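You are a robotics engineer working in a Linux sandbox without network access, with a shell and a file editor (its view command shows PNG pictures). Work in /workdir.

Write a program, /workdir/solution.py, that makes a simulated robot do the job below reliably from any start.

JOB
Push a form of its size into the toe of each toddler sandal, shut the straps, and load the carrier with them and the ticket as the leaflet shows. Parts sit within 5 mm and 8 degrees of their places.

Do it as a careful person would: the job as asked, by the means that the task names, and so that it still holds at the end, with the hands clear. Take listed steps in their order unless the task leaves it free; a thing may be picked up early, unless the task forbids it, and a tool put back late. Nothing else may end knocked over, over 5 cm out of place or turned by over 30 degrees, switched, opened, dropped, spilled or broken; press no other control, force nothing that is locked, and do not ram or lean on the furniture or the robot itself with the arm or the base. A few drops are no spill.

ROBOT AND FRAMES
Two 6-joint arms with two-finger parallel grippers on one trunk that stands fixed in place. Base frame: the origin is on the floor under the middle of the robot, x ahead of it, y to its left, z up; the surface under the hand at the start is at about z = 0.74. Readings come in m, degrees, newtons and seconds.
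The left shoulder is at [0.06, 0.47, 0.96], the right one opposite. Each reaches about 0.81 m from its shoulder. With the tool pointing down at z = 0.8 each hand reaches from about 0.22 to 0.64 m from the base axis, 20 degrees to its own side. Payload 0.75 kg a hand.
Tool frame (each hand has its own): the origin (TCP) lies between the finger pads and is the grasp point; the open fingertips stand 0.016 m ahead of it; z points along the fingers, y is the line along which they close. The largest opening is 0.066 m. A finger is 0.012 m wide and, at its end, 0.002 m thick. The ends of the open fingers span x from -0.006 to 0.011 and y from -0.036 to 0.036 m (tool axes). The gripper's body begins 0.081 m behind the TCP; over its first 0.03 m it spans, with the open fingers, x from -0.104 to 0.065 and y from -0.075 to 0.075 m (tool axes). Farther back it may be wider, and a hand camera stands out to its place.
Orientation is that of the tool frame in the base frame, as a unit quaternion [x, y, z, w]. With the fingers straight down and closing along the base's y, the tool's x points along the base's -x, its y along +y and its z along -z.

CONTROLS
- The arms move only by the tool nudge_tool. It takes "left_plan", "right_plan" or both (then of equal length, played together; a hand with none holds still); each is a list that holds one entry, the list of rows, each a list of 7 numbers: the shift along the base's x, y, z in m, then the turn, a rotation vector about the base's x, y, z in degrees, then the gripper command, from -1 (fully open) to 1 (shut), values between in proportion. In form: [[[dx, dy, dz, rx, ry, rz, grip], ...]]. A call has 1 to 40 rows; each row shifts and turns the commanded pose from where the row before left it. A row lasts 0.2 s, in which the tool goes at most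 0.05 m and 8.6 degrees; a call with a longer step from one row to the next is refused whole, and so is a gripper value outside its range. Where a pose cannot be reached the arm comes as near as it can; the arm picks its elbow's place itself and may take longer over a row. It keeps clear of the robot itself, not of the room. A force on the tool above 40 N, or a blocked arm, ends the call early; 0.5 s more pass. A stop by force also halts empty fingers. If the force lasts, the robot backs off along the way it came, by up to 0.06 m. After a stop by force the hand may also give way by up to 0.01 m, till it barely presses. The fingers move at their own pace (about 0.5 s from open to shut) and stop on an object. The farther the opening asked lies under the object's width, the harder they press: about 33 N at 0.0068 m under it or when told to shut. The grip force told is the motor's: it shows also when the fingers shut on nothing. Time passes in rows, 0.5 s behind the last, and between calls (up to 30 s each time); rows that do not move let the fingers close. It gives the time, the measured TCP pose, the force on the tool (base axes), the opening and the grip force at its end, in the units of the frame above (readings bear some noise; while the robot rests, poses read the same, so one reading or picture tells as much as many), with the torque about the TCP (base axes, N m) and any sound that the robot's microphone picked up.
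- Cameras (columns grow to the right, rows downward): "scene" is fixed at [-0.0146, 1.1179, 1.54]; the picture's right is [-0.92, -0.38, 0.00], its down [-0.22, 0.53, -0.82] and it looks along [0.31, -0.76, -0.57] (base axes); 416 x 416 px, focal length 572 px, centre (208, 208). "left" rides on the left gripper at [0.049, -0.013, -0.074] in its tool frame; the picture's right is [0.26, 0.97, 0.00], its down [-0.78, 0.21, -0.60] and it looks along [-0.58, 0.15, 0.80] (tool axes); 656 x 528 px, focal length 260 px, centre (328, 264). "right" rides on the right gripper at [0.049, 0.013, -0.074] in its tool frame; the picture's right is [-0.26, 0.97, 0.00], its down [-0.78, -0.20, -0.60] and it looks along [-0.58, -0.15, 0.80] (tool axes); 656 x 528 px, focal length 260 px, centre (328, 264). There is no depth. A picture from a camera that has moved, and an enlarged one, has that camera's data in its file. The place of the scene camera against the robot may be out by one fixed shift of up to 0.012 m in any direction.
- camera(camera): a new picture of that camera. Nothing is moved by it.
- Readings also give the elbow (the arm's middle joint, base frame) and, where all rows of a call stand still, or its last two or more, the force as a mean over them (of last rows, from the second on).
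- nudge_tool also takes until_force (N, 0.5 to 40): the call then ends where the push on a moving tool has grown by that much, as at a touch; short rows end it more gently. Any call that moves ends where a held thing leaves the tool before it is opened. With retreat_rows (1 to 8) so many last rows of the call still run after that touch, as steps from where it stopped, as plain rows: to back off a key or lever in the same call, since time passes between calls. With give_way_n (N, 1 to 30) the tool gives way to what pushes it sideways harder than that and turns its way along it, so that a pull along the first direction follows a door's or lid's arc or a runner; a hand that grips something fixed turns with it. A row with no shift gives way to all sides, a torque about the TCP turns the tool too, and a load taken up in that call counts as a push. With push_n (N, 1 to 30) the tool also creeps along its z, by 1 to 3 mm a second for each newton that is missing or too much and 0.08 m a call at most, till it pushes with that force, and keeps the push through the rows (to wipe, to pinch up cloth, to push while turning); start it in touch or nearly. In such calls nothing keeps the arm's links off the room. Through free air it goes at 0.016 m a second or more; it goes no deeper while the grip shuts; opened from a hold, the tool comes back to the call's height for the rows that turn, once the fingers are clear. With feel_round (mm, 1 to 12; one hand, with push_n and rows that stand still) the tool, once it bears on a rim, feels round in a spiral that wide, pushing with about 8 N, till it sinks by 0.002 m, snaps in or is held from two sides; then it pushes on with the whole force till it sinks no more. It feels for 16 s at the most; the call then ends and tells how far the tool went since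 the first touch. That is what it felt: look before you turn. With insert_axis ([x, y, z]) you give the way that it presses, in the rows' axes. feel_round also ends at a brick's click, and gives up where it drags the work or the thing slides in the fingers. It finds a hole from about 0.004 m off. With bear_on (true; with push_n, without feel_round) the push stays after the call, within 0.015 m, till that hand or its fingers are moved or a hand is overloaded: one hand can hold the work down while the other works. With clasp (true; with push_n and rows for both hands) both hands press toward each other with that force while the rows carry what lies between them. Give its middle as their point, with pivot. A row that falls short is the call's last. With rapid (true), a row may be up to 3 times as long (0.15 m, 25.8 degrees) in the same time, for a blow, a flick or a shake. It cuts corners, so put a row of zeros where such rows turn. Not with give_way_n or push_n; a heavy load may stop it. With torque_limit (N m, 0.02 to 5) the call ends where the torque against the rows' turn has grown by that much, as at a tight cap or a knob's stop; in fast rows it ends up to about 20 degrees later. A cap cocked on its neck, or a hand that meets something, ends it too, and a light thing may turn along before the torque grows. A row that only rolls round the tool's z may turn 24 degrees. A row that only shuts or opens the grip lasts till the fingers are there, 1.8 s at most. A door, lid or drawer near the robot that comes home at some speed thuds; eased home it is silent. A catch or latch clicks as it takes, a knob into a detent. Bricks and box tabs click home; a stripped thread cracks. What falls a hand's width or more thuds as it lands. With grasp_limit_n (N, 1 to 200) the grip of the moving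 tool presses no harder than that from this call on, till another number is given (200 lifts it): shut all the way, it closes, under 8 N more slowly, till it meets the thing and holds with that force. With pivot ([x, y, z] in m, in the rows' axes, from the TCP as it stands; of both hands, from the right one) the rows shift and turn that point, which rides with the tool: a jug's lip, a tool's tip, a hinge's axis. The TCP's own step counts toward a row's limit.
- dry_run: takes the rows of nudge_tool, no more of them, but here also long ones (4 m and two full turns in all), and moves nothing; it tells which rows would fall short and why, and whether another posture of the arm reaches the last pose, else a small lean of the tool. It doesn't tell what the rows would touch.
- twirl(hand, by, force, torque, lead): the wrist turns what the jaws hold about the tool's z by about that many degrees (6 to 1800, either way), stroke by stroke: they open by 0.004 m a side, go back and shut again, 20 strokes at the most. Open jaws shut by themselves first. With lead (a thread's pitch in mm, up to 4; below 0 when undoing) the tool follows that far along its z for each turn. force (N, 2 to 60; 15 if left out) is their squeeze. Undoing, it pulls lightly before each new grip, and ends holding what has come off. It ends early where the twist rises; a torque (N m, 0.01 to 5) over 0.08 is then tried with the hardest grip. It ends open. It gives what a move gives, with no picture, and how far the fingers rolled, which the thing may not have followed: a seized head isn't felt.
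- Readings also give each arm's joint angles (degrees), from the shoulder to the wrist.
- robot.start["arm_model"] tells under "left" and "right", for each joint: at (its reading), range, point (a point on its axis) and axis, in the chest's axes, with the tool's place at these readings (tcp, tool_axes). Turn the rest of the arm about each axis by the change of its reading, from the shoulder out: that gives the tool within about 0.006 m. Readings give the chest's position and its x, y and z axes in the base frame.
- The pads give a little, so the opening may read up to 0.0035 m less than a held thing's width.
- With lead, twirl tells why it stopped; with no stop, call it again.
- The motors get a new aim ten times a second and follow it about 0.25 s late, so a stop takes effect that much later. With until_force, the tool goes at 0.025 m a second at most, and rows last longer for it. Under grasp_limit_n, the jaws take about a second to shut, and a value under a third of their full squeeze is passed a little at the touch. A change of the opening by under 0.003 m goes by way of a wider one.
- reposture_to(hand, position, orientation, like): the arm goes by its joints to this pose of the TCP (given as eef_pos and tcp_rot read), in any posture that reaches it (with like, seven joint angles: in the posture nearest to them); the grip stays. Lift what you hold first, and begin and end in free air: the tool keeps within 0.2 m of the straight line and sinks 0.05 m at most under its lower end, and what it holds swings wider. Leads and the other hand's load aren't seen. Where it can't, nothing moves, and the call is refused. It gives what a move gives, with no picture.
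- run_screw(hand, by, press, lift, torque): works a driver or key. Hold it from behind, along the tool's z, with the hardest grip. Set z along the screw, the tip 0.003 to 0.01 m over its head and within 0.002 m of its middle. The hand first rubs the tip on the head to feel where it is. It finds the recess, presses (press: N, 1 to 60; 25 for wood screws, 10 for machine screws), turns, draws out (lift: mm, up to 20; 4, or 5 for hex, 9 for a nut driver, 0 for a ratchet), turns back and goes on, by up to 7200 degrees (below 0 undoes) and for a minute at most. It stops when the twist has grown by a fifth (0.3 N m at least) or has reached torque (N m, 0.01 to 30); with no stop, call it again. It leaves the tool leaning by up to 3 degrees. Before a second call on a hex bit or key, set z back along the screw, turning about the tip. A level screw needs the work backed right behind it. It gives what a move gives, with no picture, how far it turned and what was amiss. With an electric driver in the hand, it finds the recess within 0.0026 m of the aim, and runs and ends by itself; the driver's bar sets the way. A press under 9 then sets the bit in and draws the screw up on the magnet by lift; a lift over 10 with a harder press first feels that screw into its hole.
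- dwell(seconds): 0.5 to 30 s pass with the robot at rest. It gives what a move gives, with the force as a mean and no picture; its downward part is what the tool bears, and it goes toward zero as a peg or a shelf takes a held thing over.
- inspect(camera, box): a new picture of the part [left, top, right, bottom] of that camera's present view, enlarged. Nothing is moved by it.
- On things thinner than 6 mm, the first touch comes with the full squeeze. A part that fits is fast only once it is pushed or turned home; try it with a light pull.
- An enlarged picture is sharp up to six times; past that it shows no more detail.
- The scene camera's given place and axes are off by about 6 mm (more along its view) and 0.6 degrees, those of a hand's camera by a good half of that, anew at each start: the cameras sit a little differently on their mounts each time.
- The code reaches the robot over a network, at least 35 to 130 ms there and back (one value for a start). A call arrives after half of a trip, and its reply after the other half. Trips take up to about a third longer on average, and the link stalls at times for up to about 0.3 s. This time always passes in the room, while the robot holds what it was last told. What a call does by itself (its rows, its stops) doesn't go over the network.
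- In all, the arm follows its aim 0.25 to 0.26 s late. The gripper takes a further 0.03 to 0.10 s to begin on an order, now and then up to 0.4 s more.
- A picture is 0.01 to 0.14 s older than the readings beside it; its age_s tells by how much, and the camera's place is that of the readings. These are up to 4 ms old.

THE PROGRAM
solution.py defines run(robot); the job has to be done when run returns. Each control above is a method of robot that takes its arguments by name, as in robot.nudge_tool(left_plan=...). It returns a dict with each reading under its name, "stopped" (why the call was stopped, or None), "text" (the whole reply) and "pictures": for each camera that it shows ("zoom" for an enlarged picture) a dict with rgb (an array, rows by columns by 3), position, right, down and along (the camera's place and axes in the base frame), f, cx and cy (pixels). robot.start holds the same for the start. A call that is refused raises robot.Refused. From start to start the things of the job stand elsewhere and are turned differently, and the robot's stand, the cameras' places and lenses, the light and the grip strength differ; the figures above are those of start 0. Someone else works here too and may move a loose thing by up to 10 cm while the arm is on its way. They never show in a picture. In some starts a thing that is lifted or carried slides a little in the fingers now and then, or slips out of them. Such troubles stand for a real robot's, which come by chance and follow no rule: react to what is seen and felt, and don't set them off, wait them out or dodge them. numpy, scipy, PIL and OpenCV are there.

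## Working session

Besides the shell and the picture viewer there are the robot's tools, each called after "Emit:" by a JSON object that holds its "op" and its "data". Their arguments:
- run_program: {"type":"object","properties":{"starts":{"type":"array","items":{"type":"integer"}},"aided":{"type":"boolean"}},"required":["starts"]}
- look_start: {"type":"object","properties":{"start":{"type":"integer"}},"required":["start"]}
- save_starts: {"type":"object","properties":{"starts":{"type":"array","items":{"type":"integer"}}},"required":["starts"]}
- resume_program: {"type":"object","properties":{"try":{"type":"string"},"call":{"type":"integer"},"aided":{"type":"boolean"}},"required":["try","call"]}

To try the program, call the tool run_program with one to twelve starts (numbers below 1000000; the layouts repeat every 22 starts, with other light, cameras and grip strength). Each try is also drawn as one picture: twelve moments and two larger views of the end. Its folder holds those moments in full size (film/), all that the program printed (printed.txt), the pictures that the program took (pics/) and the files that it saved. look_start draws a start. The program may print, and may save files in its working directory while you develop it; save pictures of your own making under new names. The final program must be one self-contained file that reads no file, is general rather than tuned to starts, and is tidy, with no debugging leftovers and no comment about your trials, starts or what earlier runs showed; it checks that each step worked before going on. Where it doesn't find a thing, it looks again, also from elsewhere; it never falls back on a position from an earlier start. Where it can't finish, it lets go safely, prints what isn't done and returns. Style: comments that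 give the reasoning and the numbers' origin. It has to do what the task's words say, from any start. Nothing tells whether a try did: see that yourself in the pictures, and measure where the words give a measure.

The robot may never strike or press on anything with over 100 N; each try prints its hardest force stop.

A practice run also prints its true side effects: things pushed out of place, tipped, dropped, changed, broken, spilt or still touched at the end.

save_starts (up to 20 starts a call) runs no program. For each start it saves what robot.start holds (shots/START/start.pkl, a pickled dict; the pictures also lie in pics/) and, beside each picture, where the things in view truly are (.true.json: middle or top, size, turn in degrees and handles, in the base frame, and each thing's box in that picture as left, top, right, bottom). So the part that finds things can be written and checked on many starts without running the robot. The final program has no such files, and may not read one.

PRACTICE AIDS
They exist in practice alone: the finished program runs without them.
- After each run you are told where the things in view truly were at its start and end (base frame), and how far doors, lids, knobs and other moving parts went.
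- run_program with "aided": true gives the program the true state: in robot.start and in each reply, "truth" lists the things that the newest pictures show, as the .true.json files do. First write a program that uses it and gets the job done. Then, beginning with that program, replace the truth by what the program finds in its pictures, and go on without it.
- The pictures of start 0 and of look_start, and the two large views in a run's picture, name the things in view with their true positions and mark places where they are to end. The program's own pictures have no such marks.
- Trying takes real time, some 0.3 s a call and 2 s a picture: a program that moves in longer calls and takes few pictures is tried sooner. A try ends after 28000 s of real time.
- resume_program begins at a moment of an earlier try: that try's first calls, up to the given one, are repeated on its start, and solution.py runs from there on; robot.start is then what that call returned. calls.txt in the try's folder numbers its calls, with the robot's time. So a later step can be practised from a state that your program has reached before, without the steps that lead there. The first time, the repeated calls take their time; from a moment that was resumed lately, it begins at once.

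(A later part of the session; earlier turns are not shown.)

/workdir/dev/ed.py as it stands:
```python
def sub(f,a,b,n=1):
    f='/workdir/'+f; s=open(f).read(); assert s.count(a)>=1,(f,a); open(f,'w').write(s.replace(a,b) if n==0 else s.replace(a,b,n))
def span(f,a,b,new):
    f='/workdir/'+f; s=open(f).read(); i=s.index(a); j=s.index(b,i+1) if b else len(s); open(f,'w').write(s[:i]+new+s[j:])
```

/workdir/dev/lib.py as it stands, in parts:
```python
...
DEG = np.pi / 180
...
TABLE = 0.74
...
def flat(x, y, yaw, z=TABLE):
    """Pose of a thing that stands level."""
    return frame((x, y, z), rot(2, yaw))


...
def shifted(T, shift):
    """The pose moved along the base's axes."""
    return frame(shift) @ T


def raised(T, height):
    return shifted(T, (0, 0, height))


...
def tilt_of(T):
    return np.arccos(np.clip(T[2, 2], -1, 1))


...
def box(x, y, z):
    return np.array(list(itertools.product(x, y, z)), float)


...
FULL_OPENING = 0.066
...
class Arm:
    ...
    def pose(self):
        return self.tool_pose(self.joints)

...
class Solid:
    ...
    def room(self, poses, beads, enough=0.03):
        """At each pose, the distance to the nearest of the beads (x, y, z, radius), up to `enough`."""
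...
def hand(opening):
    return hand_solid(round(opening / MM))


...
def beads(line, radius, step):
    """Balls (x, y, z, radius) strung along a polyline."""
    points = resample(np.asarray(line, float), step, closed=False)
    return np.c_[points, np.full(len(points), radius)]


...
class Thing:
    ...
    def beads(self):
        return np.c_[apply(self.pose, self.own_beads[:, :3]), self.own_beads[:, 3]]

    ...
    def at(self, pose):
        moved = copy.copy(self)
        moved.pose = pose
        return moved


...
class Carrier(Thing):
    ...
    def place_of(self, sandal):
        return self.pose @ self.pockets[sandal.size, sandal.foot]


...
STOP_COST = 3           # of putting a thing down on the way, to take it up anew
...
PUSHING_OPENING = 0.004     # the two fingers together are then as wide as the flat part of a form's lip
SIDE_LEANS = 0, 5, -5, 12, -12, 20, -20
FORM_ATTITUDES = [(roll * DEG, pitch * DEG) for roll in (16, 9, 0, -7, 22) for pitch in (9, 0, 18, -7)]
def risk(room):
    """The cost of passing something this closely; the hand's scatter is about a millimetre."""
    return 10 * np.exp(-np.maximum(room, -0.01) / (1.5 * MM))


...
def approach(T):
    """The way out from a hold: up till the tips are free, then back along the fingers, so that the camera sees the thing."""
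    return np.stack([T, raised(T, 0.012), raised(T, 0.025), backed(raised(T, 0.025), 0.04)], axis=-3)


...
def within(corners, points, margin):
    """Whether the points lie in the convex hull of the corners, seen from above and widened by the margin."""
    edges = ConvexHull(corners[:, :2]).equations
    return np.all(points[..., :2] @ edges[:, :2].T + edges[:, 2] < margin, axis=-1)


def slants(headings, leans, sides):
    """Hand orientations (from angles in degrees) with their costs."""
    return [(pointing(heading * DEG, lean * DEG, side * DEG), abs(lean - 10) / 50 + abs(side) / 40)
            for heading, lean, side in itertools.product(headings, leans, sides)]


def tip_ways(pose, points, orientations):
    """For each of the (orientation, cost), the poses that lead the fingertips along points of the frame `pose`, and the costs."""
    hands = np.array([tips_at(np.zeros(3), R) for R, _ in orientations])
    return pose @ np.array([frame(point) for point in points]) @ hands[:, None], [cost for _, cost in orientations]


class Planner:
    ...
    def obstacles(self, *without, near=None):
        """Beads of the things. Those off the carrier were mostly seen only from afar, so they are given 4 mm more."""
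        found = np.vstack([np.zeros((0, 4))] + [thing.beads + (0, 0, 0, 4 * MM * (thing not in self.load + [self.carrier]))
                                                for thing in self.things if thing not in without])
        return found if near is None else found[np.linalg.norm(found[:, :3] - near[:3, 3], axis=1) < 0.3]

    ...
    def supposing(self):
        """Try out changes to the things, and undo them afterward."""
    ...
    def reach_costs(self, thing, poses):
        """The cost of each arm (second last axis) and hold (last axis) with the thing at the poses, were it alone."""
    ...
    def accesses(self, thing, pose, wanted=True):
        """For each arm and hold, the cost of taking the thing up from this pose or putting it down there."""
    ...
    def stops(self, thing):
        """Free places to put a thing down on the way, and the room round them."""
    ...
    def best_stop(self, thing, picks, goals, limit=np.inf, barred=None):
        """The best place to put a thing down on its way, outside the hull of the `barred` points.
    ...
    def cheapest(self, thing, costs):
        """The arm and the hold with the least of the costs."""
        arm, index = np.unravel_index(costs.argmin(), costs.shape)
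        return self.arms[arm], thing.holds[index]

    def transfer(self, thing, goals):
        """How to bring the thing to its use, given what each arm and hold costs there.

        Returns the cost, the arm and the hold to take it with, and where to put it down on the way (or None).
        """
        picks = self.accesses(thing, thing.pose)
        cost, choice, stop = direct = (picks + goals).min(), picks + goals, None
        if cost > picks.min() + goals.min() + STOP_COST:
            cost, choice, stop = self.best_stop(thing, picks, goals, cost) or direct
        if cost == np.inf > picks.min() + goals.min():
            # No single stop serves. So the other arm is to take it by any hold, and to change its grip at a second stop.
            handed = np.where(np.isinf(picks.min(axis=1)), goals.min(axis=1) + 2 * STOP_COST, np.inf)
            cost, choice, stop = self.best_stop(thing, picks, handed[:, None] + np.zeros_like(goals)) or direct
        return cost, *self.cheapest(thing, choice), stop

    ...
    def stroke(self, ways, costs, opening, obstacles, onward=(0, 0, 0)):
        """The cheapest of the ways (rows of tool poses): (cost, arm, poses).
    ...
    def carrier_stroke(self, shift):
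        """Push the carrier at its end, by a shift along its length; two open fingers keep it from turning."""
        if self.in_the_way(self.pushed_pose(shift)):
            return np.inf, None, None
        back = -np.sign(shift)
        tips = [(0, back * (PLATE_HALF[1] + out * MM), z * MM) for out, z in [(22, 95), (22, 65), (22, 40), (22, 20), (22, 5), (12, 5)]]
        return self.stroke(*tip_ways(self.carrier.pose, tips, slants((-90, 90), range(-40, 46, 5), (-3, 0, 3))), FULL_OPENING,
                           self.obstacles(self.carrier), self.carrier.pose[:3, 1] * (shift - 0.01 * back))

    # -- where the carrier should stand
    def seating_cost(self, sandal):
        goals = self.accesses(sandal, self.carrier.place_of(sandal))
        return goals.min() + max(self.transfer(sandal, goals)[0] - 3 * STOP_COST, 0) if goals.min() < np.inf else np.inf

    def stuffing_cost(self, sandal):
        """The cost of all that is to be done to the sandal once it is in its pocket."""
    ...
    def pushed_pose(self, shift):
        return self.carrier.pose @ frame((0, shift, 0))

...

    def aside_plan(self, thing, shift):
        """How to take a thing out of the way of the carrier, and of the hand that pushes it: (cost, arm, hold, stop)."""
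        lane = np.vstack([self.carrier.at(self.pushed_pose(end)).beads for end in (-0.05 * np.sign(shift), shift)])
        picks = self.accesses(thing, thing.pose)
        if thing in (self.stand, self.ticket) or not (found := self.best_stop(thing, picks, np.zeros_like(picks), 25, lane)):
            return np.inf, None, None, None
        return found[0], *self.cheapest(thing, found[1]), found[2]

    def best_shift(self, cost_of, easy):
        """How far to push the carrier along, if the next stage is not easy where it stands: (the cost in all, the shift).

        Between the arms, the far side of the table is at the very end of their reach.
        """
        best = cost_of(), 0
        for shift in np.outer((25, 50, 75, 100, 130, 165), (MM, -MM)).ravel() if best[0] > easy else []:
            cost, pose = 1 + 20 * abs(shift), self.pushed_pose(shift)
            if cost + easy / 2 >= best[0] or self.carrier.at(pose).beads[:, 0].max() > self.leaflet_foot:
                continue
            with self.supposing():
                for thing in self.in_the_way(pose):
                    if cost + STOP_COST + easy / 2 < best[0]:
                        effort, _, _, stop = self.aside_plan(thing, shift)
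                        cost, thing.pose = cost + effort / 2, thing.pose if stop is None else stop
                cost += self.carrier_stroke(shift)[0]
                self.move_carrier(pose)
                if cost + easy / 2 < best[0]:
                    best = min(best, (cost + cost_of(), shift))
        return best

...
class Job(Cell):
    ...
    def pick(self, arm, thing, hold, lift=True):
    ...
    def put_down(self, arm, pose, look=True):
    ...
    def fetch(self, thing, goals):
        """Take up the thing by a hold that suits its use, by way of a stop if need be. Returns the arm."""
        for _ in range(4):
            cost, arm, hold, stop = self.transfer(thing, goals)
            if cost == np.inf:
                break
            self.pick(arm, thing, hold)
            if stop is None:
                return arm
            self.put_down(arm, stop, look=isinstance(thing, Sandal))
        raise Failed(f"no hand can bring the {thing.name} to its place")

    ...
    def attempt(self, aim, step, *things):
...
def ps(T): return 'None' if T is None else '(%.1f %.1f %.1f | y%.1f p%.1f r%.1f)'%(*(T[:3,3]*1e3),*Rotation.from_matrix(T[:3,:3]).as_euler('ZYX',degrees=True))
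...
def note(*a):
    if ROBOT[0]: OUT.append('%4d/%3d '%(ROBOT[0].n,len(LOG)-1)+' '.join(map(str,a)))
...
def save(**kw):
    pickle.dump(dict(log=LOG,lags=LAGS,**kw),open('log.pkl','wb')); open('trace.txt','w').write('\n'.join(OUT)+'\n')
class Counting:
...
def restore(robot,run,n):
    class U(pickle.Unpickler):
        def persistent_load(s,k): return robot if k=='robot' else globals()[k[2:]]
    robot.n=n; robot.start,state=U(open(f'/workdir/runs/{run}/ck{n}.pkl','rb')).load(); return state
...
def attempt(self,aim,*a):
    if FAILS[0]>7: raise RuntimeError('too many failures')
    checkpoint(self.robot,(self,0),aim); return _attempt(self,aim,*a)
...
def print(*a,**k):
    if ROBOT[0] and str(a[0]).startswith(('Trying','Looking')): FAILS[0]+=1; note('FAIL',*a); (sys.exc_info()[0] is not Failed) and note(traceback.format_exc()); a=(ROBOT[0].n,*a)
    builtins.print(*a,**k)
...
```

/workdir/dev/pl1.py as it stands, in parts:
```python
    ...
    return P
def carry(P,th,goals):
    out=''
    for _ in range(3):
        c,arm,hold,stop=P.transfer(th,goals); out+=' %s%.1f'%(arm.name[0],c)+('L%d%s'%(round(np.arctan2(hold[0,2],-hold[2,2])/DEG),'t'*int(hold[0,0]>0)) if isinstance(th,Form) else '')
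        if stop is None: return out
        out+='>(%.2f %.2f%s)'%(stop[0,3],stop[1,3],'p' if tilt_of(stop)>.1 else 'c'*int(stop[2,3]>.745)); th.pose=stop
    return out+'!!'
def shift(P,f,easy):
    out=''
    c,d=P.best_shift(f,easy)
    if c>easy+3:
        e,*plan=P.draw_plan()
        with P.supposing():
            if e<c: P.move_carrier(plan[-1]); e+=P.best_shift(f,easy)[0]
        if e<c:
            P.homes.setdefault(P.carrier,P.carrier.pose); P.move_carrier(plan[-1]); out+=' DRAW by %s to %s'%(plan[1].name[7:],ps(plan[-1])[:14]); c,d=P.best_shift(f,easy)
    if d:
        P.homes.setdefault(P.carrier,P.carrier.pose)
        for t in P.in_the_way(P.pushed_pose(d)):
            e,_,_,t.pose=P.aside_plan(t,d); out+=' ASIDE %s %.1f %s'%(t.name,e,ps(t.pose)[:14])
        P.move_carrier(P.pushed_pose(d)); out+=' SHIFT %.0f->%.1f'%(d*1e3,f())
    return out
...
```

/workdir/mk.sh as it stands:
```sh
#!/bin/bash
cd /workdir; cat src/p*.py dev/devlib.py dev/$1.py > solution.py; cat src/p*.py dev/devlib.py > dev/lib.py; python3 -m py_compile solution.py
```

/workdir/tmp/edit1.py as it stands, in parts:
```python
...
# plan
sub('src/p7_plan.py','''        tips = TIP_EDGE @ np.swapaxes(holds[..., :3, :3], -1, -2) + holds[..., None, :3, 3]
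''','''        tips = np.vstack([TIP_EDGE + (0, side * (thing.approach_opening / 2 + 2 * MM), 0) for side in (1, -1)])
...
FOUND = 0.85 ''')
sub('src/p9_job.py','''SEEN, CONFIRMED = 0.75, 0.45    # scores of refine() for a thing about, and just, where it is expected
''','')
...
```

Emit:
{"op": "run_program", "data": {"starts": [237,238], "aided": true}}

```text
start 237: the program ran to its end; ended at 1321 s after 374 calls; force stops 0; side effects: none; picture: runs/065_start237/film.png
truly, at the start (base frame, m): sandal carrier middle [0.599, -0.161, 0.754], turned -90.0 degrees; pink left toddler sandal middle [0.371, -0.422, 0.77], turned -63.0 degrees; large toe form middle [0.39, 0.063, 0.757], turned 147.0 degrees; pink right toddler sandal middle [0.624, 0.173, 0.77], turned 50.0 degrees; large toe form middle [0.434, -0.217, 0.757], turned 20.0 degrees; yellow left toddler sandal middle [0.576, -0.504, 0.767], turned 19.0 degrees; small toe form middle [0.342, -0.066, 0.756], turned -4.0 degrees; yellow right toddler sandal middle [0.431, 0.215, 0.767], turned -14.0 degrees; small toe form middle [0.339, -0.286, 0.756], turned -75.0 degrees; lot ticket middle [0.699, -0.472, 0.785], turned -70.0 degrees; yellow right toddler sandal strap middle [0.379, 0.242, 0.79], turned to 95.1 degrees (shut 0.0, open 125.0); pink right toddler sandal strap middle [0.572, 0.134, 0.796], turned to 95.1 degrees (shut 0.0, open 125.0); pink left toddler sandal strap middle [0.413, -0.472, 0.797], turned to 95.1 degrees (shut 0.0, open 125.0)
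truly, at the end (base frame, m): sandal carrier middle [0.594, -0.157, 0.754], turned -85.0 degrees; pink left toddler sandal middle [0.56, -0.001, 0.778], turned -83.0 degrees; large toe form middle [0.427, 0.108, 0.757], turned 148.0 degrees; pink right toddler sandal middle [0.628, 0.162, 0.77], turned 57.0 degrees; large toe form middle [0.607, 0.003, 0.779], turned -80.0 degrees; yellow left toddler sandal middle [0.576, -0.504, 0.767], turned 19.0 degrees; small toe form middle [0.342, -0.066, 0.756], turned -4.0 degrees; yellow right toddler sandal middle [0.431, 0.215, 0.767], turned -14.0 degrees; small toe form middle [0.339, -0.286, 0.756], turned -75.0 degrees; lot ticket middle [0.699, -0.472, 0.785], turned -70.0 degrees
truly, parts that move: yellow right toddler sandal strap turns from 0 (shut) to 125 (open) degrees: 95.1 at the start, 95.1 to 95.1 on the way, 95.1 at the end; pink right toddler sandal strap turns from 0 (shut) to 125 (open) degrees: 95.1 at the start, 95.1 to 122.3 on the way, 122.3 at the end; pink left toddler sandal strap turns from 0 (shut) to 125 (open) degrees: 95.1 at the start, -0 to 102.2 on the way, -0 at the end; yellow left toddler sandal strap turns from 0 (shut) to 125 (open) degrees: 95.1 at the start, 95.1 to 95.1 on the way, 95.1 at the end
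126 Trying to put a form into the sandal 24 L: the form 24 is not where it was.
159 Trying to put a form into the sandal 24 L: the right arm was stopped: stopped in row 26 (right hand): the held thing left the tool; the commanded pose is now the measured one.
268 Trying to seat the sandal 24 R: no hand can bring the sandal 24 R to its place.
297 Trying to seat the sandal 24 R: no hand can bring the sandal 24 R to its place.
314 Trying to seat the sandal 24 R: no hand can bring the sandal 24 R to its place.
333 Trying to seat the sandal 24 R: no hand can bring the sandal 24 R to its place.
352 Trying to seat the sandal 24 R: no hand can bring the sandal 24 R to its place.
Not done: seat the sandal 24 R; seat the sandal 21 L; seat the sandal 21 R; put the ticket into its holder; check the load.
calls 374 pics 96 cpu 203

start 238: the program ran to its end; ended at 2309 s after 725 calls; force stops 0; side effects: none; picture: runs/065_start238/film.png
truly, at the start (base frame, m): sandal carrier middle [0.536, 0.018, 0.754], turned -94.0 degrees; pink left toddler sandal middle [0.414, -0.309, 0.77], turned -175.0 degrees; large toe form middle [0.453, 0.391, 0.757], turned -149.0 degrees; pink right toddler sandal middle [0.607, 0.342, 0.77], turned 6.0 degrees; large toe form middle [0.341, 0.088, 0.757], turned -19.0 degrees; yellow left toddler sandal middle [0.546, -0.315, 0.767], turned -5.0 degrees; small toe form middle [0.445, 0.3, 0.756], turned -88.0 degrees; yellow right toddler sandal middle [0.339, 0.261, 0.767], turned 163.0 degrees; small toe form middle [0.357, -0.123, 0.756], turned 155.0 degrees; lot ticket middle [0.669, -0.265, 0.785], turned -59.0 degrees; pink right toddler sandal strap middle [0.543, 0.351, 0.796], turned to 95.1 degrees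 (shut 0.0, open 125.0); yellow right toddler sandal strap middle [0.389, 0.232, 0.79], turned to 95.1 degrees (shut 0.0, open 125.0); pink left toddler sandal strap middle [0.352, -0.33, 0.797], turned to 95.1 degrees (shut 0.0, open 125.0); wide shoe form middle [0.81, 0.421, 0.793], turned -84.0 degrees; wide shoe form middle [0.81, 0.421, 0.787], turned -84.0 degrees; wide shoe form middle [0.809, 0.42, 0.781], turned -84.0 degrees
truly, at the end (base frame, m): sandal carrier middle [0.544, 0.015, 0.754], turned -95.0 degrees; pink left toddler sandal middle [0.54, 0.174, 0.778], turned -94.0 degrees; large toe form middle [0.576, 0.056, 0.779], turned -96.0 degrees; pink right toddler sandal middle [0.531, 0.062, 0.778], turned -95.0 degrees; large toe form middle [0.587, 0.172, 0.779], turned -96.0 degrees; yellow left toddler sandal middle [0.514, -0.038, 0.775], turned -95.0 degrees; small toe form middle [0.547, -0.143, 0.775], turned -96.0 degrees; yellow right toddler sandal middle [0.505, -0.141, 0.775], turned -94.0 degrees; small toe form middle [0.556, -0.043, 0.775], turned -97.0 degrees; lot ticket middle [0.621, -0.099, 0.79], turned -95.0 degrees
truly, parts that move: pink right toddler sandal strap turns from 0 (shut) to 125 (open) degrees: 95.1 at the start, -0 to 97 on the way, -0 at the end; yellow right toddler sandal strap turns from 0 (shut) to 125 (open) degrees: 95.1 at the start, -0 to 96.2 on the way, -0 at the end; pink left toddler sandal strap turns from 0 (shut) to 125 (open) degrees: 95.1 at the start, -0 to 97.1 on the way, -0 at the end; yellow left toddler sandal strap turns from 0 (shut) to 125 (open) degrees: 95 at the start, -0 to 95.6 on the way, -0 at the end
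224 Trying to put a form into the sandal 24 R: the left arm was stopped: stopped in row 4 (left hand): the held thing left the tool; the commanded pose is now the measured one.
259 Trying to put a form into the sandal 24 R: the left arm was stopped: stopped in row 8 (left hand): the held thing left the tool; the commanded pose is now the measured one.
296 Trying to put a form into the sandal 24 R: the left arm was stopped: stopped in row 15 (left hand): the held thing left the tool; the commanded pose is now the measured one.
571 Trying to put a form into the sandal 21 R: the left arm was stopped: stopped in row 22 (left hand): the held thing left the tool; the commanded pose is now the measured one.
The carrier is loaded.
calls 725 pics 138 cpu 246
```

```bash
cd /workdir; grep -v "lag \|grip \|   fit\|CHECK" runs/065_start237/trace.txt | cut -c1-170 | sed -n 1,110p; echo; grep -n "pick\|seat \|sight_held\|fit sight_held" runs/065_start238/trace.txt | cut -c1-170 | head -24
```

```text
  37/ 11 recover
  37/ 11 survey
  54/ 18 carrier (600.0 -163.5 740.0 | y-0.3 p0.0 r0.0)
  54/ 18 ticket stand (699.1 -475.9 740.0 | y20.9 p-0.0 r0.0)
  54/ 18 ticket (699.1 -475.9 747.5 | y20.9 p-0.0 r0.0)
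  54/ 18 sandal 24 L (378.0 -420.7 740.0 | y26.1 p-0.0 r0.0)
  54/ 18 sandal 24 R (624.9 175.3 740.0 | y140.3 p-0.0 r0.0)
  54/ 18 sandal 21 L (575.4 -500.9 740.0 | y108.7 p0.0 r0.0)
  54/ 18 sandal 21 R (438.1 219.7 740.0 | y75.5 p0.0 r-0.0)
  54/ 18 form 24 (436.0 -218.1 740.0 | y109.5 p0.0 r0.0)
  54/ 18 form 24 (394.5 62.2 740.0 | y-123.6 p0.0 r0.0)
  54/ 18 form 21 (345.6 -67.1 740.0 | y85.4 p0.0 r-0.0)
  54/ 18 form 21 (341.3 -287.1 740.0 | y13.4 p0.0 r0.0)
  54/ 18 seat sandal 24 L
  54/ 18 push_carrier 0.0500
  63/ 19 pick right sandal 24 L (-47.1 -33.6 44.5 | y156.6 p18.2 r154.6)
  66/ 20    sight pick sandal 24 L d (0.5 -1.3 0.0 | y-0.0 p-0.0 r-0.0) score 1.36 1.36
  71/ 20 put_down right (540.9 0.0 752.0 | y0.0 p0.0 r0.0)
  71/ 20    carry 88 [20 19 18 17 17 16 15 15 26 26 27 27 28 28 29 29 29 30 30 31 31 31] cpu 0.2
  80/ 21 pick left sandal 24 L (-46.3 30.7 45.1 | y-165.0 p20.0 r-180.0)
  85/ 22    sight pick sandal 24 L d (0.8 -1.1 0.0 | y0.3 p-0.0 r0.0) score 1.41 1.42
  90/ 22 put_down left (592.0 44.6 747.0 | y-0.3 p0.0 r0.0)
  90/ 22    carry 9 [30 28 27] cpu 0.0
 102/ 25    sight examine sandal 24 L d (-0.2 0.2 3.4 | y1.0 p-0.2 r-0.1) score 1.51 1.51
 102/ 25    strap 100 [100.1]
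 102/ 25    off (-1.5 1.7 3.4 | y1.0 p-0.2 r-0.1)
 102/ 25   is_seated sandal 24 L -> True
 102/ 25 insert_form sandal 24 L
 102/ 25 draw_carrier left sandal 24 L (-46.3 30.7 45.1 | y-165.0 p20.0 r-180.0) (584.6 -114.5 740.0 | y3.0 p0.0 r0.0)
 102/ 25 pick left sandal 24 L (-46.3 30.7 45.1 | y-165.0 p20.0 r-180.0)
 104/ 26    sight pick sandal 24 L d (-0.4 1.9 0.0 | y1.6 p-0.0 r0.0) score 1.41 1.41
 120/ 29    sight examine sandal 24 L d (-0.1 -2.3 3.7 | y-0.6 p0.1 r-0.2) score 1.50 1.51
 120/ 29    strap 104 [101.6]
 120/ 29    off (-1.9 1.3 3.7 | y2.0 p0.1 r-0.2)
 120/ 29   is_seated sandal 24 L -> True
 120/ 29 pick right form 24 (-6.0 0.0 19.8 | y-0.0 p20.0 r180.0)
 126/ 30    sight pick form 24 d (-38.8 2.6 -0.2 | y-5.3 p-0.0 r0.0) score -0.11 0.74
 126/ 30 FAIL Trying to put a form into the sandal 24 L: the form 24 is not where it was.
 126/ 30 recover
 128/ 30 survey
 147/ 37    load [] 1.44 of 1
 151/ 39    sight examine sandal 24 L d (0.9 -0.0 0.5 | y0.4 p-1.1 r0.4) score 1.46 1.46
 151/ 39    strap 102 [101.6]
 151/ 39    off (-1.0 1.3 0.5 | y2.5 p-1.1 r0.4)
 151/ 39   is_seated sandal 24 L -> True
 151/ 39 insert_form sandal 24 L
 151/ 39 pick right form 24 (-2.0 0.0 19.8 | y180.0 p20.0 r180.0)
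 153/ 40    sight pick form 24 d (-2.8 -0.3 0.1 | y-0.2 p-0.0 r-0.0) score 1.33 1.33
 158/ 40 put_down right (467.3 -19.2 747.6 | y2.6 p-21.7 r0.0)
 158/ 40    carry 56 [15 14 14 14 14 14 14 14 14 14 15 16 17 19] cpu 0.2
 159/ 40    STOP stopped in row 26 (right hand): the held thing left the tool; the commanded pose is now the measured one
 159/ 40 FAIL Trying to put a form into the sandal 24 L: the right arm was stopped: stopped in row 26 (right hand): the held thing left the tool; the commanded pose is no
 159/ 40 recover
 163/ 40 survey
 181/ 47    load [] 1.46 of 1
 185/ 49    sight examine sandal 24 L d (0.1 0.1 0.4 | y-0.2 p-1.2 r0.7) score 1.46 1.46
 185/ 49    strap 102 [101.6]
 185/ 49    off (-0.9 1.4 0.4 | y2.3 p-1.2 r0.7)
 185/ 49   is_seated sandal 24 L -> True
 185/ 49 insert_form sandal 24 L
 185/ 49 pick right form 24 (-2.0 0.0 19.8 | y180.0 p20.0 r180.0)
 187/ 50    sight pick form 24 d (-0.7 -0.1 0.3 | y0.6 p-0.0 r-0.0) score 1.33 1.34
 192/ 50 put_down right (467.3 -19.0 747.6 | y2.6 p-21.7 r-0.0)
 192/ 50    carry 27 [16 17 17 18 18 19 19] cpu 0.2
 200/ 50 pick left form 24 (-2.0 0.0 13.3 | y180.0 p20.0 r180.0)
 205/ 51    sight pick form 24 d (0.9 1.6 1.5 | y0.4 p-0.0 r0.2) score 1.32 1.30
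 210/ 51    carry 22 [ 32  74  80  88  97 102] cpu 0.2
 225/ 52 push_form sandal 24 L
 231/ 54    sight sight_form sandal 24 L d (0.4 -1.4 0.0 | y-0.3 p-0.0 r-0.0) score 1.29 1.29
 231/ 54    strap 100 [102.1]
 231/ 54    form (-6.3 -3.6 12.5 | y0.3 p-0.0 r-0.0) score 0.75 0.71 -0.07 true (-6.2 -2.1 1.0) y0 tilt 0
 231/ 54 shove sandal 24 L 0.0040
 244/ 56    sight sight_form sandal 24 L d (0.7 -0.4 0.0 | y0.1 p-0.0 r-0.0) score 1.29 1.29
 244/ 56    strap 102 [102.2]
 244/ 56    form (40.1 -0.8 12.5 | y2.2 p0.0 r-0.0) score 0.25 0.26 0.65 true (40.0 -2.1 1.0) y3 tilt 0
 244/ 56 shut_strap sandal 24 L
 251/ 56    SOUND heard: click
 259/ 58    sight examine sandal 24 L d (-3.1 2.5 3.6 | y-0.3 p0.1 r-0.2) score 1.51 1.52
 259/ 58    strap 0 [-0.0]
 259/ 58    off (-2.2 1.7 3.6 | y2.3 p0.1 r-0.2)
 259/ 58   is_seated sandal 24 L -> True
 259/ 58 seat sandal 24 R
 259/ 58 push_carrier -0.0250
 268/ 59 FAIL Trying to seat the sandal 24 R: no hand can bring the sandal 24 R to its place.
 268/ 59 recover
 269/ 59 survey
 286/ 66    load [] 1.54 of 1
 286/ 66 seat sandal 24 R
 286/ 66 push_carrier -0.0250
 297/ 67 FAIL Trying to seat the sandal 24 R: no hand can bring the sandal 24 R to its place.
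 297/ 67 recover
 298/ 67 survey
 314/ 74    load [] 1.53 of 1
 314/ 74 seat sandal 24 R
 314/ 74 FAIL Trying to seat the sandal 24 R: no hand can bring the sandal 24 R to its place.
 314/ 74 recover
 315/ 74 survey
 333/ 81    load [] 1.54 of 1
 333/ 81 seat sandal 24 R
 333/ 81 FAIL Trying to seat the sandal 24 R: no hand can bring the sandal 24 R to its place.
 333/ 81 recover
 334/ 81 survey
 352/ 88    load [] 1.53 of 1
 352/ 88 seat sandal 24 R
 352/ 88 FAIL Trying to seat the sandal 24 R: no hand can bring the sandal 24 R to its place.
 352/ 88 recover
 353/ 88 survey
 371/ 95    load [] 1.55 of 1

19:  55/ 18 CHECKPOINT 55 seat the sandal 24 L
20:  55/ 18 seat sandal 24 L
21:  55/ 18 pick right sandal 24 L (-46.3 -30.7 45.1 | y165.0 p20.0 r180.0)
22:  57/ 19    sight pick sandal 24 L d (-0.4 -1.6 0.0 | y0.4 p-0.0 r0.0) score 1.41 1.41
28:  65/ 20    fit sight_held<put_down sandal 24 L d (2.9 -1.8 1.6 | y-2.0 p-1.7 r0.1) share 0.85 len 0.39
30:  69/ 20 pick left sandal 24 L (-45.1 31.1 45.1 | y-165.0 p10.0 r-180.0)
31:  74/ 21    sight pick sandal 24 L d (1.2 0.6 0.0 | y0.3 p-0.0 r0.0) score 1.41 1.41
37:  81/ 22    fit sight_held<put_down sandal 24 L d (1.9 0.0 2.7 | y0.9 p-0.9 r-0.3) share 0.72 len 0.40
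38:  83/ 22    lag put_down<seat [0.9 0.2 3.5] [-0.2 -0.6  0.3] op 0.0031
48:  91/ 24 pick left form 24 (-2.9 -0.0 19.9 | y-0.0 p30.0 r180.0)
49:  93/ 25    sight pick form 24 d (-0.3 -0.3 -0.8 | y0.1 p-0.0 r-0.0) score 1.35 1.35
55: 103/ 25 pick left form 24 (-0.4 0.0 13.0 | y180.0 p15.0 r180.0)
56: 108/ 26    sight pick form 24 d (-1.1 -3.4 2.2 | y1.1 p-0.0 r0.4) score 1.36 1.35
61: 116/ 27    fit sight_held<insert_form form 24 d (0.4 -2.0 -0.9 | y-1.5 p-0.4 r-0.1) share 0.77 len 0.26
94: 166/ 35 CHECKPOINT 166 seat the sandal 24 R
95: 166/ 35 seat sandal 24 R
96: 166/ 35 pick left sandal 24 R (-45.1 31.1 45.1 | y-165.0 p10.0 r-180.0)
97: 169/ 36    sight pick sandal 24 R d (0.2 1.8 0.0 | y0.2 p-0.0 r0.0) score 1.28 0.96
103: 177/ 37    fit sight_held<put_down sandal 24 R d (2.2 0.2 2.0 | y0.7 p-1.0 r-0.2) share 0.76 len 0.40
104: 179/ 37    lag put_down<seat [ 0.1 -1.1  4. ] [-0.4 -0.4  0.2] op 0.0035
115: 187/ 39 pick left form 21 (-2.5 -0.0 19.9 | y-0.0 p30.0 r180.0)
116: 190/ 40    sight pick form 21 d (0.1 0.1 -0.8 | y0.2 p-0.0 r-0.0) score 1.47 1.47
126: 212/ 41 pick left form 24 (-3.5 0.0 19.9 | y180.0 p25.0 r180.0)
127: 217/ 42    sight pick form 24 d (-1.2 -0.2 0.9 | y-1.2 p-0.0 r0.0) score 1.11 1.11
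```

```bash
cd /workdir && export OMP_NUM_THREADS=1 && cat dev/ck.py | head -20; ls runs/065_start237/*.pkl | tr '\n' ' '; cat > dev/pl8.py <<'E'
from pl1 import *
r=Counting.__new__(Counting); r.__dict__.update(n=0,truth=None)
for n in map(int,sys.argv[1:]):
    j,_=restore(r,'065_start237',n); s=j.sandals[1]; print(n,ps(s.pose),s.strap/DEG,ps(j.carrier.pose))
    rc=j.reach_costs(s,s.pose); obstacles=np.vstack([j.obstacles(s,near=s.pose),s.beads])
    g=j.accesses(s,j.carrier.place_of(s)); print(' goals',g.min(1),'picks',j.accesses(s,s.pose).min(1))
    for k in np.nonzero(np.isfinite(rc[0]))[0]:
        W=approach(s.pose@s.holds[k]); H=hand(s.approach_opening)
        print('  ',ps(s.holds[k]),'reach %.1f'%rc[0,k],'room others %.1f body %.1f strap %.1f'%tuple(1e3*H.room(W,b,.012).min() for b in (j.obstacles(s,near=s.pose),s.beads[:len(s.body_beads)],s.beads[len(s.body_beads):])))
E
cd dev; python3 pl8.py 259 314
```

```text
from off import *
import lib
class Dummy: pass
def ck(run,n):
    r=Dummy(); return restore(r,run,n)[0]
runs/065_start237/ck102.pkl runs/065_start237/ck151.pkl runs/065_start237/ck185.pkl runs/065_start237/ck225.pkl runs/065_start237/ck244.pkl runs/065_start237/ck259.pkl runs/065_start237/ck286.pkl runs/065_start237/ck314.pkl runs/065_start237/ck333.pkl runs/065_start237/ck352.pkl runs/065_start237/ck54.pkl runs/065_start237/log.pkl 259 (624.7 175.2 740.0 | y140.2 p-0.0 r0.0) 95.0 (593.3 -113.5 740.0 | y2.6 p0.0 r0.0)
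 goals [   inf 0.1613] picks [1.7145    inf]
   (-40.0 32.4 42.0 | y-165.0 p-40.0 r-180.0) reach 1.1 room others 10.1 body 5.7 strap -15.6
   (-42.9 31.6 44.5 | y15.0 p40.0 r180.0) reach 1.3 room others 12.0 body 5.8 strap -13.9
   (-44.1 31.3 44.9 | y15.0 p30.0 r180.0) reach 1.3 room others 12.0 body 8.3 strap -14.8
   (-41.9 -31.9 43.9 | y-15.0 p50.0 r180.0) reach 1.5 room others 12.0 body -1.1 strap 5.6
   (-40.0 -32.4 42.0 | y165.0 p-40.0 r180.0) reach 1.0 room others 12.0 body 5.7 strap 4.0
   (-42.9 -31.6 44.5 | y-15.0 p40.0 r180.0) reach 1.6 room others 12.0 body 6.9 strap 4.0
   (-59.4 27.3 43.5 | y33.0 p50.0 r180.0) reach 2.3 room others -4.2 body 4.3 strap -24.1
   (-57.7 28.4 41.5 | y-147.0 p-40.0 r-180.0) reach 1.8 room others 0.3 body 4.3 strap -15.7
   (-60.3 26.7 44.1 | y33.0 p40.0 r180.0) reach 2.3 room others 4.7 body 4.7 strap -23.1
   (-42.5 34.3 43.4 | y-10.9 p44.4 r145.3) reach 5.4 room others -8.3 body 2.6 strap -16.4
   (-40.4 34.0 41.6 | y176.2 p-36.0 r-149.8) reach 4.9 room others -8.3 body 2.7 strap -14.4
   (-43.6 34.3 44.0 | y-3.8 p36.0 r149.8) reach 5.4 room others -3.7 body 2.7 strap -15.0
   (-41.3 34.2 42.5 | y-178.2 p-27.2 r-152.8) reach 5.2 room others -5.6 body 2.5 strap -8.7
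   (-44.8 34.1 44.3 | y1.8 p27.2 r152.8) reach 5.9 room others -5.6 body 2.5 strap -15.4
314 (627.8 163.3 740.0 | y146.9 p-0.0 r0.0) 95.0 (595.9 -159.2 740.0 | y4.4 p0.0 r0.0)
 goals [   inf 0.1374] picks [1.6582    inf]
   (-41.9 31.9 43.9 | y15.0 p50.0 r180.0) reach 1.5 room others 12.0 body -2.9 strap -16.1
   (-40.0 32.4 42.0 | y-165.0 p-40.0 r-180.0) reach 0.8 room others 12.0 body 5.7 strap -15.6
   (-42.9 31.6 44.5 | y15.0 p40.0 r180.0) reach 1.4 room others 12.0 body 5.8 strap -13.9
   (-40.7 32.2 42.9 | y-165.0 p-30.0 r-180.0) reach 1.1 room others 12.0 body 8.3 strap -11.0
   (-44.1 31.3 44.9 | y15.0 p30.0 r180.0) reach 1.7 room others 12.0 body 8.3 strap -14.8
   (-41.9 -31.9 43.9 | y-15.0 p50.0 r180.0) reach 1.5 room others 12.0 body -1.1 strap 5.6
   (-40.0 -32.4 42.0 | y165.0 p-40.0 r180.0) reach 1.0 room others 12.0 body 5.7 strap 4.0
   (-42.9 -31.6 44.5 | y-15.0 p40.0 r180.0) reach 1.5 room others 12.0 body 6.9 strap 4.0
   (-59.4 27.3 43.5 | y33.0 p50.0 r180.0) reach 2.8 room others 6.6 body 4.3 strap -24.1
   (-42.5 34.3 43.4 | y-10.9 p44.4 r145.3) reach 5.6 room others 4.9 body 2.6 strap -16.4
   (-40.4 34.0 41.6 | y176.2 p-36.0 r-149.8) reach 5.4 room others 4.3 body 2.7 strap -14.4
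   (-43.6 34.3 44.0 | y-3.8 p36.0 r149.8) reach 6.0 room others 4.3 body 2.7 strap -15.0
```

```bash
cd /workdir && export OMP_NUM_THREADS=1 && cat > dev/pl9.py <<'E'
from pl1 import *
r=Counting.__new__(Counting); r.__dict__.update(n=0,truth=None)
for n in map(int,sys.argv[1:]):
    j,_=restore(r,'065_start237',n); s=j.sandals[1]; print(n,ps(s.pose),ps(j.carrier.pose),[ps(f.pose)[:14] for f in j.forms])
    g=j.accesses(s,j.carrier.place_of(s)); p=j.accesses(s,s.pose); z=np.zeros_like(p)
    print(' n goals',np.isfinite(g).sum(1),'n picks',np.isfinite(p).sum(1))
    st,room=j.stops(s); there=j.reach_costs(s,st); L=z+[[0],[np.inf]]; R=z+[[np.inf],[0]]
    for name,a,b in [('p>g',p,g),('p>R',p,R),('L>g',L,g),('L>R',L,R),('p>L',p,L)]:
        ok=np.isfinite((a+there).min((1,2)))&np.isfinite((there+b).min((1,2))); t=time.time(); f=j.best_stop(s,a,b)
        print(' ',name,ok.sum(),'of',len(st),f and ('%.1f'%f[0],ps(f[2])),'%.1fs'%(time.time()-t))
    t=time.time(); c=j.transfer(s,g); print(' transfer',c[0],ps(c[3]),'%.1fs'%(time.time()-t))
E
cd dev; python3 pl9.py 259 286 314
```

```text
259 (624.7 175.2 740.0 | y140.2 p-0.0 r0.0) (593.3 -113.5 740.0 | y2.6 p0.0 r0.0) ['(431.4 107.0 7', '(341.2 -287.5 ', '(345.5 -67.3 7']
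 n goals [ 0 16] n picks [2 0]
  p>g 0 of 433 None 0.5s
  p>R 0 of 433 None 0.5s
  L>g 25 of 433 None 0.8s
  L>R 31 of 433 None 1.2s
  p>L 6 of 433 ('7.9', '(589.2 200.4 740.0 | y150.0 p0.0 r0.0)') 0.6s
 transfer inf None 1.2s
286 (627.9 163.5 740.0 | y146.6 p-0.0 r0.0) (593.5 -135.2 740.0 | y3.8 p0.0 r0.0) ['(431.3 107.0 7', '(341.2 -287.5 ', '(345.5 -67.4 7']
 n goals [ 0 26] n picks [2 0]
  p>g 0 of 417 None 0.5s
  p>R 0 of 417 None 0.6s
  L>g 25 of 417 None 0.8s
  L>R 25 of 417 None 1.1s
  p>L 16 of 417 ('7.2', '(540.0 174.1 740.0 | y-90.0 p0.0 r0.0)') 0.8s
 transfer inf None 1.0s
314 (627.8 163.3 740.0 | y146.9 p-0.0 r0.0) (595.9 -159.2 740.0 | y4.4 p0.0 r0.0) ['(431.4 107.0 7', '(341.6 -287.4 ', '(345.6 -66.8 7']
 n goals [ 0 27] n picks [2 0]
  p>g 0 of 437 None 0.6s
  p>R 0 of 437 None 0.5s
  L>g 22 of 437 None 0.7s
  L>R 23 of 437 None 1.1s
  p>L 31 of 437 ('6.7', '(565.0 174.1 740.0 | y-90.0 p0.0 r0.0)') 0.8s
 transfer inf None 1.1s
```

```bash
cd /workdir && export OMP_NUM_THREADS=1 && python3 - <<'E'
import sys; sys.path.insert(0,'dev')
from ed import *
span('src/p7_plan.py','            # No single stop serves. So the other arm','        return cost, *self.cheapest(thing, choice), stop','''            # No single stop serves. So each arm may change its grip at a further stop, before or after the handover.
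            before, after = (np.minimum(costs, costs.min(axis=1, keepdims=True) + 2 * STOP_COST) for costs in (picks, goals))
            cost, choice, stop = self.best_stop(thing, before, after) or direct
            if stop is not None and picks.flat[choice.argmin()] == np.inf:
                first = self.best_stop(thing, picks, self.accesses(thing, stop, np.isfinite(before)))
                cost, choice, stop = (cost, *first[1:]) if first else direct
''')
sub('src/p7_plan.py','''        return goals.min() + max(self.transfer(sandal, goals)[0] - 3 * STOP_COST, 0) if goals.min() < np.inf else np.inf
''','''        if goals.min() == np.inf:
            return np.inf
        return goals.min() + np.clip(self.transfer(sandal, goals)[0] - 3 * STOP_COST, 0, 3 * STOP_COST)     # at worst, room is made for it
''')
span('src/p7_plan.py','    def aside_plan(','    def best_shift(','''    def lane(self, shift):
        """Points round the ground that the carrier, and the hand that pushes it, will pass over."""
        return np.vstack([self.carrier.at(self.pushed_pose(end)).beads for end in (-0.05 * np.sign(shift), shift)])

    def aside_plan(self, thing, barred):
        """How to take a thing off the ground between the `barred` points: (cost, arm, hold, stop)."""
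        picks = self.accesses(thing, thing.pose)
        if thing in (self.stand, self.ticket) or not (found := self.best_stop(thing, picks, np.zeros_like(picks), 25, barred)):
            return np.inf, None, None, None
        return found[0], *self.cheapest(thing, found[1]), found[2]

    def room_plan(self, thing, goals):
        """How to clear the middle of the table for a handover: (the form in the way, arm, hold, stop); or None."""
        plans = []
        for form in self.forms:
            if form is not thing and form.pose is not None and within(SHARED_GROUND, form.pose[:3, 3], 0):
                effort, *plan = self.aside_plan(form, SHARED_GROUND)
                with self.supposing():
                    form.pose = plan[-1]
                    plans += [(effort + min(self.transfer(thing, goals)[0], 50), form, *plan)] if effort < np.inf else []
        return min(plans, key=lambda plan: plan[0])[1:] if plans else None

''')
sub('src/p7_plan.py','effort, _, _, stop = self.aside_plan(thing, shift)','effort, _, _, stop = self.aside_plan(thing, self.lane(shift))')
sub('src/p9_job.py','self.aside_plan(thing, shift)','self.aside_plan(thing, self.lane(shift))')
sub('src/p7_plan.py','''SIDE_LEANS =''','''SHARED_GROUND = box((0, 1), (-0.14, 0.14), [TABLE])     # covered by a sandal wherever both arms reach its heel
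SIDE_LEANS =''')
sub('src/p7_plan.py','''        return self.stroke(*tip_ways(self.carrier.pose, tips, slants((-90, 90), range(-40, 46, 5), (-3, 0, 3))), FULL_OPENING,
                           self.obstacles(self.carrier), self.carrier.pose[:3, 1] * (shift - 0.01 * back))
''','''        ways, costs = tip_ways(self.carrier.pose, tips, slants((-90, 90), range(-40, 46, 5), (-3, 0, 3)))
        onward = self.carrier.pose[:3, 1] * (shift - 0.01 * back)
        beyond = np.array([raised(shifted(ways[:, -1], share * onward), z) for share, z in [(0.5, 0), (1, 0), (1, 0.03), (1, 0.06)]])
        costs += risk(hand(FULL_OPENING).room(beyond, self.obstacles(self.carrier, *self.load, near=ways[0, -1]), 0.012).min(axis=0))
        return self.stroke(ways, costs, FULL_OPENING, self.obstacles(self.carrier), onward)
''')
sub('src/p9_job.py','''        for _ in range(4):
            cost, arm, hold, stop = self.transfer(thing, goals)
            if cost == np.inf:
                break
            self.pick(arm, thing, hold)
            if stop is None:
                return arm
            self.put_down(arm, stop, look=isinstance(thing, Sandal))
''','''        for _ in range(6):
            cost, *plan = self.transfer(thing, goals)
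            if cost < np.inf:
                plan = thing, *plan
            elif goals.min() + self.accesses(thing, thing.pose).min() == np.inf or not (plan := self.room_plan(thing, goals)):
                break
            taken, arm, hold, stop = plan
            self.pick(arm, taken, hold)
            if stop is None:
                return arm
            self.put_down(arm, stop, look=isinstance(taken, Sandal))
''')
sub('src/p9_job.py','by way of a stop if need be. Returns the arm.','by way of stops if need be. Returns the arm.')
sub('dev/pl1.py','P.aside_plan(t,d)','P.aside_plan(t,P.lane(d))')
span('dev/pl1.py','def carry(','def shift(','''def carry(P,th,goals):
    out=''
    for _ in range(6):
        c,arm,hold,stop=P.transfer(th,goals)
        if c==np.inf:
            plan=P.room_plan(th,goals)
            if not plan: return out+' INF!!'
            out+=' ROOM %s %s->%s'%(plan[0].name,ps(plan[0].pose)[:14],ps(plan[3])[:14]); plan[0].pose=plan[3]; continue
        out+=' %s%.1f'%(arm.name[0],c)+('L%d%s'%(round(np.arctan2(hold[0,2],-hold[2,2])/DEG),'t'*int(hold[0,0]>0)) if isinstance(th,Form) else '')
        if stop is None: return out
        out+='>(%.2f %.2f%s)'%(stop[0,3],stop[1,3],'p' if tilt_of(stop)>.1 else 'c'*int(stop[2,3]>.745)); th.pose=stop
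    return out+'!!'
''')
E
cat src/p*.py dev/devlib.py > dev/lib.py; cat > dev/pl9.py <<'E'
from pl1 import *
r=Counting.__new__(Counting); r.__dict__.update(n=0,truth=None)
for n in map(int,sys.argv[1:]):
    P,_=restore(r,'065_start237',n); s=P.sandals[1]; t=time.time(); line='%d %.1f'%(n,P.seating_cost(s))
    print(' stroke -25', P.carrier_stroke(-.025)[0])
    line+=shift(P,lambda:P.seating_cost(s)+min(P.stuffing_cost(s),25),6)
    print(line+carry(P,s,P.accesses(s,P.carrier.place_of(s))),'%.0fs'%(time.time()-t))
E
cd dev; python3 pl9.py 259 & python3 pl9.py 314; wait
```

```text
 stroke -25 15716.583283174718
259 9.2 ROOM form 21 (345.5 -67.3 7->(365.0 -200.0  l7.7>(0.41 -0.05) r0.3 14s
 stroke -25 inf
314 9.1 ROOM form 21 (345.6 -66.8 7->(365.0 -200.0  l8.0>(0.41 -0.07) r0.3 20s
```

```bash
cd /workdir && cat > dev/e30.py <<'E'
def run(robot):
    robot=Counting(robot); j=None
    try:
        j,_=restore(robot,'065_start238',166); s=j.sandals[1]
        s.hold_costs=s.hold_costs+30*np.all(s.holds==s.settled,axis=(1,2))
        j.attempt('seat',j.seat,s); print('loaded',s in j.load)
        s=j.sandals[2]; s.hold_costs=s.hold_costs+30*np.all(s.holds==s.settled,axis=(1,2))
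        j.attempt('seat',j.seat,s); print('loaded',s in j.load)
    except Exception as e: print('FAILED',repr(e)); note(traceback.format_exc())
    finally: save()
E
./mk.sh e30
```

```text
(no output)
```

Emit:
{"op": "resume_program", "data": {"try": "065_start238", "call": 166, "aided": true}}

```text
start 238: the program ran to its end; ended at 765 s after 82 calls; force stops 0; side effects: none; picture: runs/066_start238/film.png
truly, at the start (base frame, m): sandal carrier middle [0.536, 0.018, 0.754], turned -94.0 degrees; pink left toddler sandal middle [0.414, -0.309, 0.77], turned -175.0 degrees; large toe form middle [0.453, 0.391, 0.757], turned -149.0 degrees; pink right toddler sandal middle [0.607, 0.342, 0.77], turned 6.0 degrees; large toe form middle [0.341, 0.088, 0.757], turned -19.0 degrees; yellow left toddler sandal middle [0.546, -0.315, 0.767], turned -5.0 degrees; small toe form middle [0.445, 0.3, 0.756], turned -88.0 degrees; yellow right toddler sandal middle [0.339, 0.261, 0.767], turned 163.0 degrees; small toe form middle [0.357, -0.123, 0.756], turned 155.0 degrees; lot ticket middle [0.669, -0.265, 0.785], turned -59.0 degrees; pink right toddler sandal strap middle [0.543, 0.351, 0.796], turned to 95.1 degrees (shut 0.0, open 125.0); yellow right toddler sandal strap middle [0.389, 0.232, 0.79], turned to 95.1 degrees (shut 0.0, open 125.0); pink left toddler sandal strap middle [0.352, -0.33, 0.797], turned to 95.1 degrees (shut 0.0, open 125.0); wide shoe form middle [0.81, 0.421, 0.793], turned -84.0 degrees; wide shoe form middle [0.81, 0.421, 0.787], turned -84.0 degrees; wide shoe form middle [0.809, 0.42, 0.781], turned -84.0 degrees
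truly, at the end (base frame, m): sandal carrier middle [0.53, 0.043, 0.754], turned -92.0 degrees; pink left toddler sandal middle [0.515, 0.2, 0.778], turned -92.0 degrees; large toe form middle [0.453, 0.391, 0.757], turned -149.0 degrees; pink right toddler sandal middle [0.513, 0.088, 0.778], turned -91.0 degrees; large toe form middle [0.559, 0.199, 0.779], turned -92.0 degrees; yellow left toddler sandal middle [0.503, -0.014, 0.775], turned -93.0 degrees; small toe form middle [0.445, 0.3, 0.756], turned -88.0 degrees; yellow right toddler sandal middle [0.339, 0.261, 0.767], turned 163.0 degrees; small toe form middle [0.357, -0.123, 0.756], turned 155.0 degrees; lot ticket middle [0.669, -0.265, 0.785], turned -59.0 degrees; yellow left toddler sandal strap middle [0.514, -0.072, 0.798], turned to 96.2 degrees (shut 0.0, open 125.0); pink right toddler sandal strap middle [0.529, 0.149, 0.806], turned to 91.4 degrees (shut 0.0, open 125.0); ticket stand middle [0.669, -0.265, 0.752], turned -59.0 degrees; pink left toddler sandal strap middle [0.53, 0.202, 0.795], turned to -0.0 degrees (shut 0.0, open 125.0); yellow right toddler sandal strap middle [0.389, 0.232, 0.79], turned to 95.1 degrees (shut 0.0, open 125.0); leaflet middle [0.795, 0.063, 0.873], turned -93.0 degrees
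truly, parts that move: pink right toddler sandal strap turns from 0 (shut) to 125 (open) degrees: 95.1 at the start, 91.3 to 98 on the way, 91.4 at the end; yellow right toddler sandal strap turns from 0 (shut) to 125 (open) degrees: 95.1 at the start, 95.1 to 95.1 on the way, 95.1 at the end; pink left toddler sandal strap turns from 0 (shut) to 125 (open) degrees: 95.1 at the start, -0 to 97.1 on the way, -0 at the end; yellow left toddler sandal strap turns from 0 (shut) to 125 (open) degrees: 95 at the start, 95 to 96.2 on the way, 96.2 at the end
loaded True
loaded True
```

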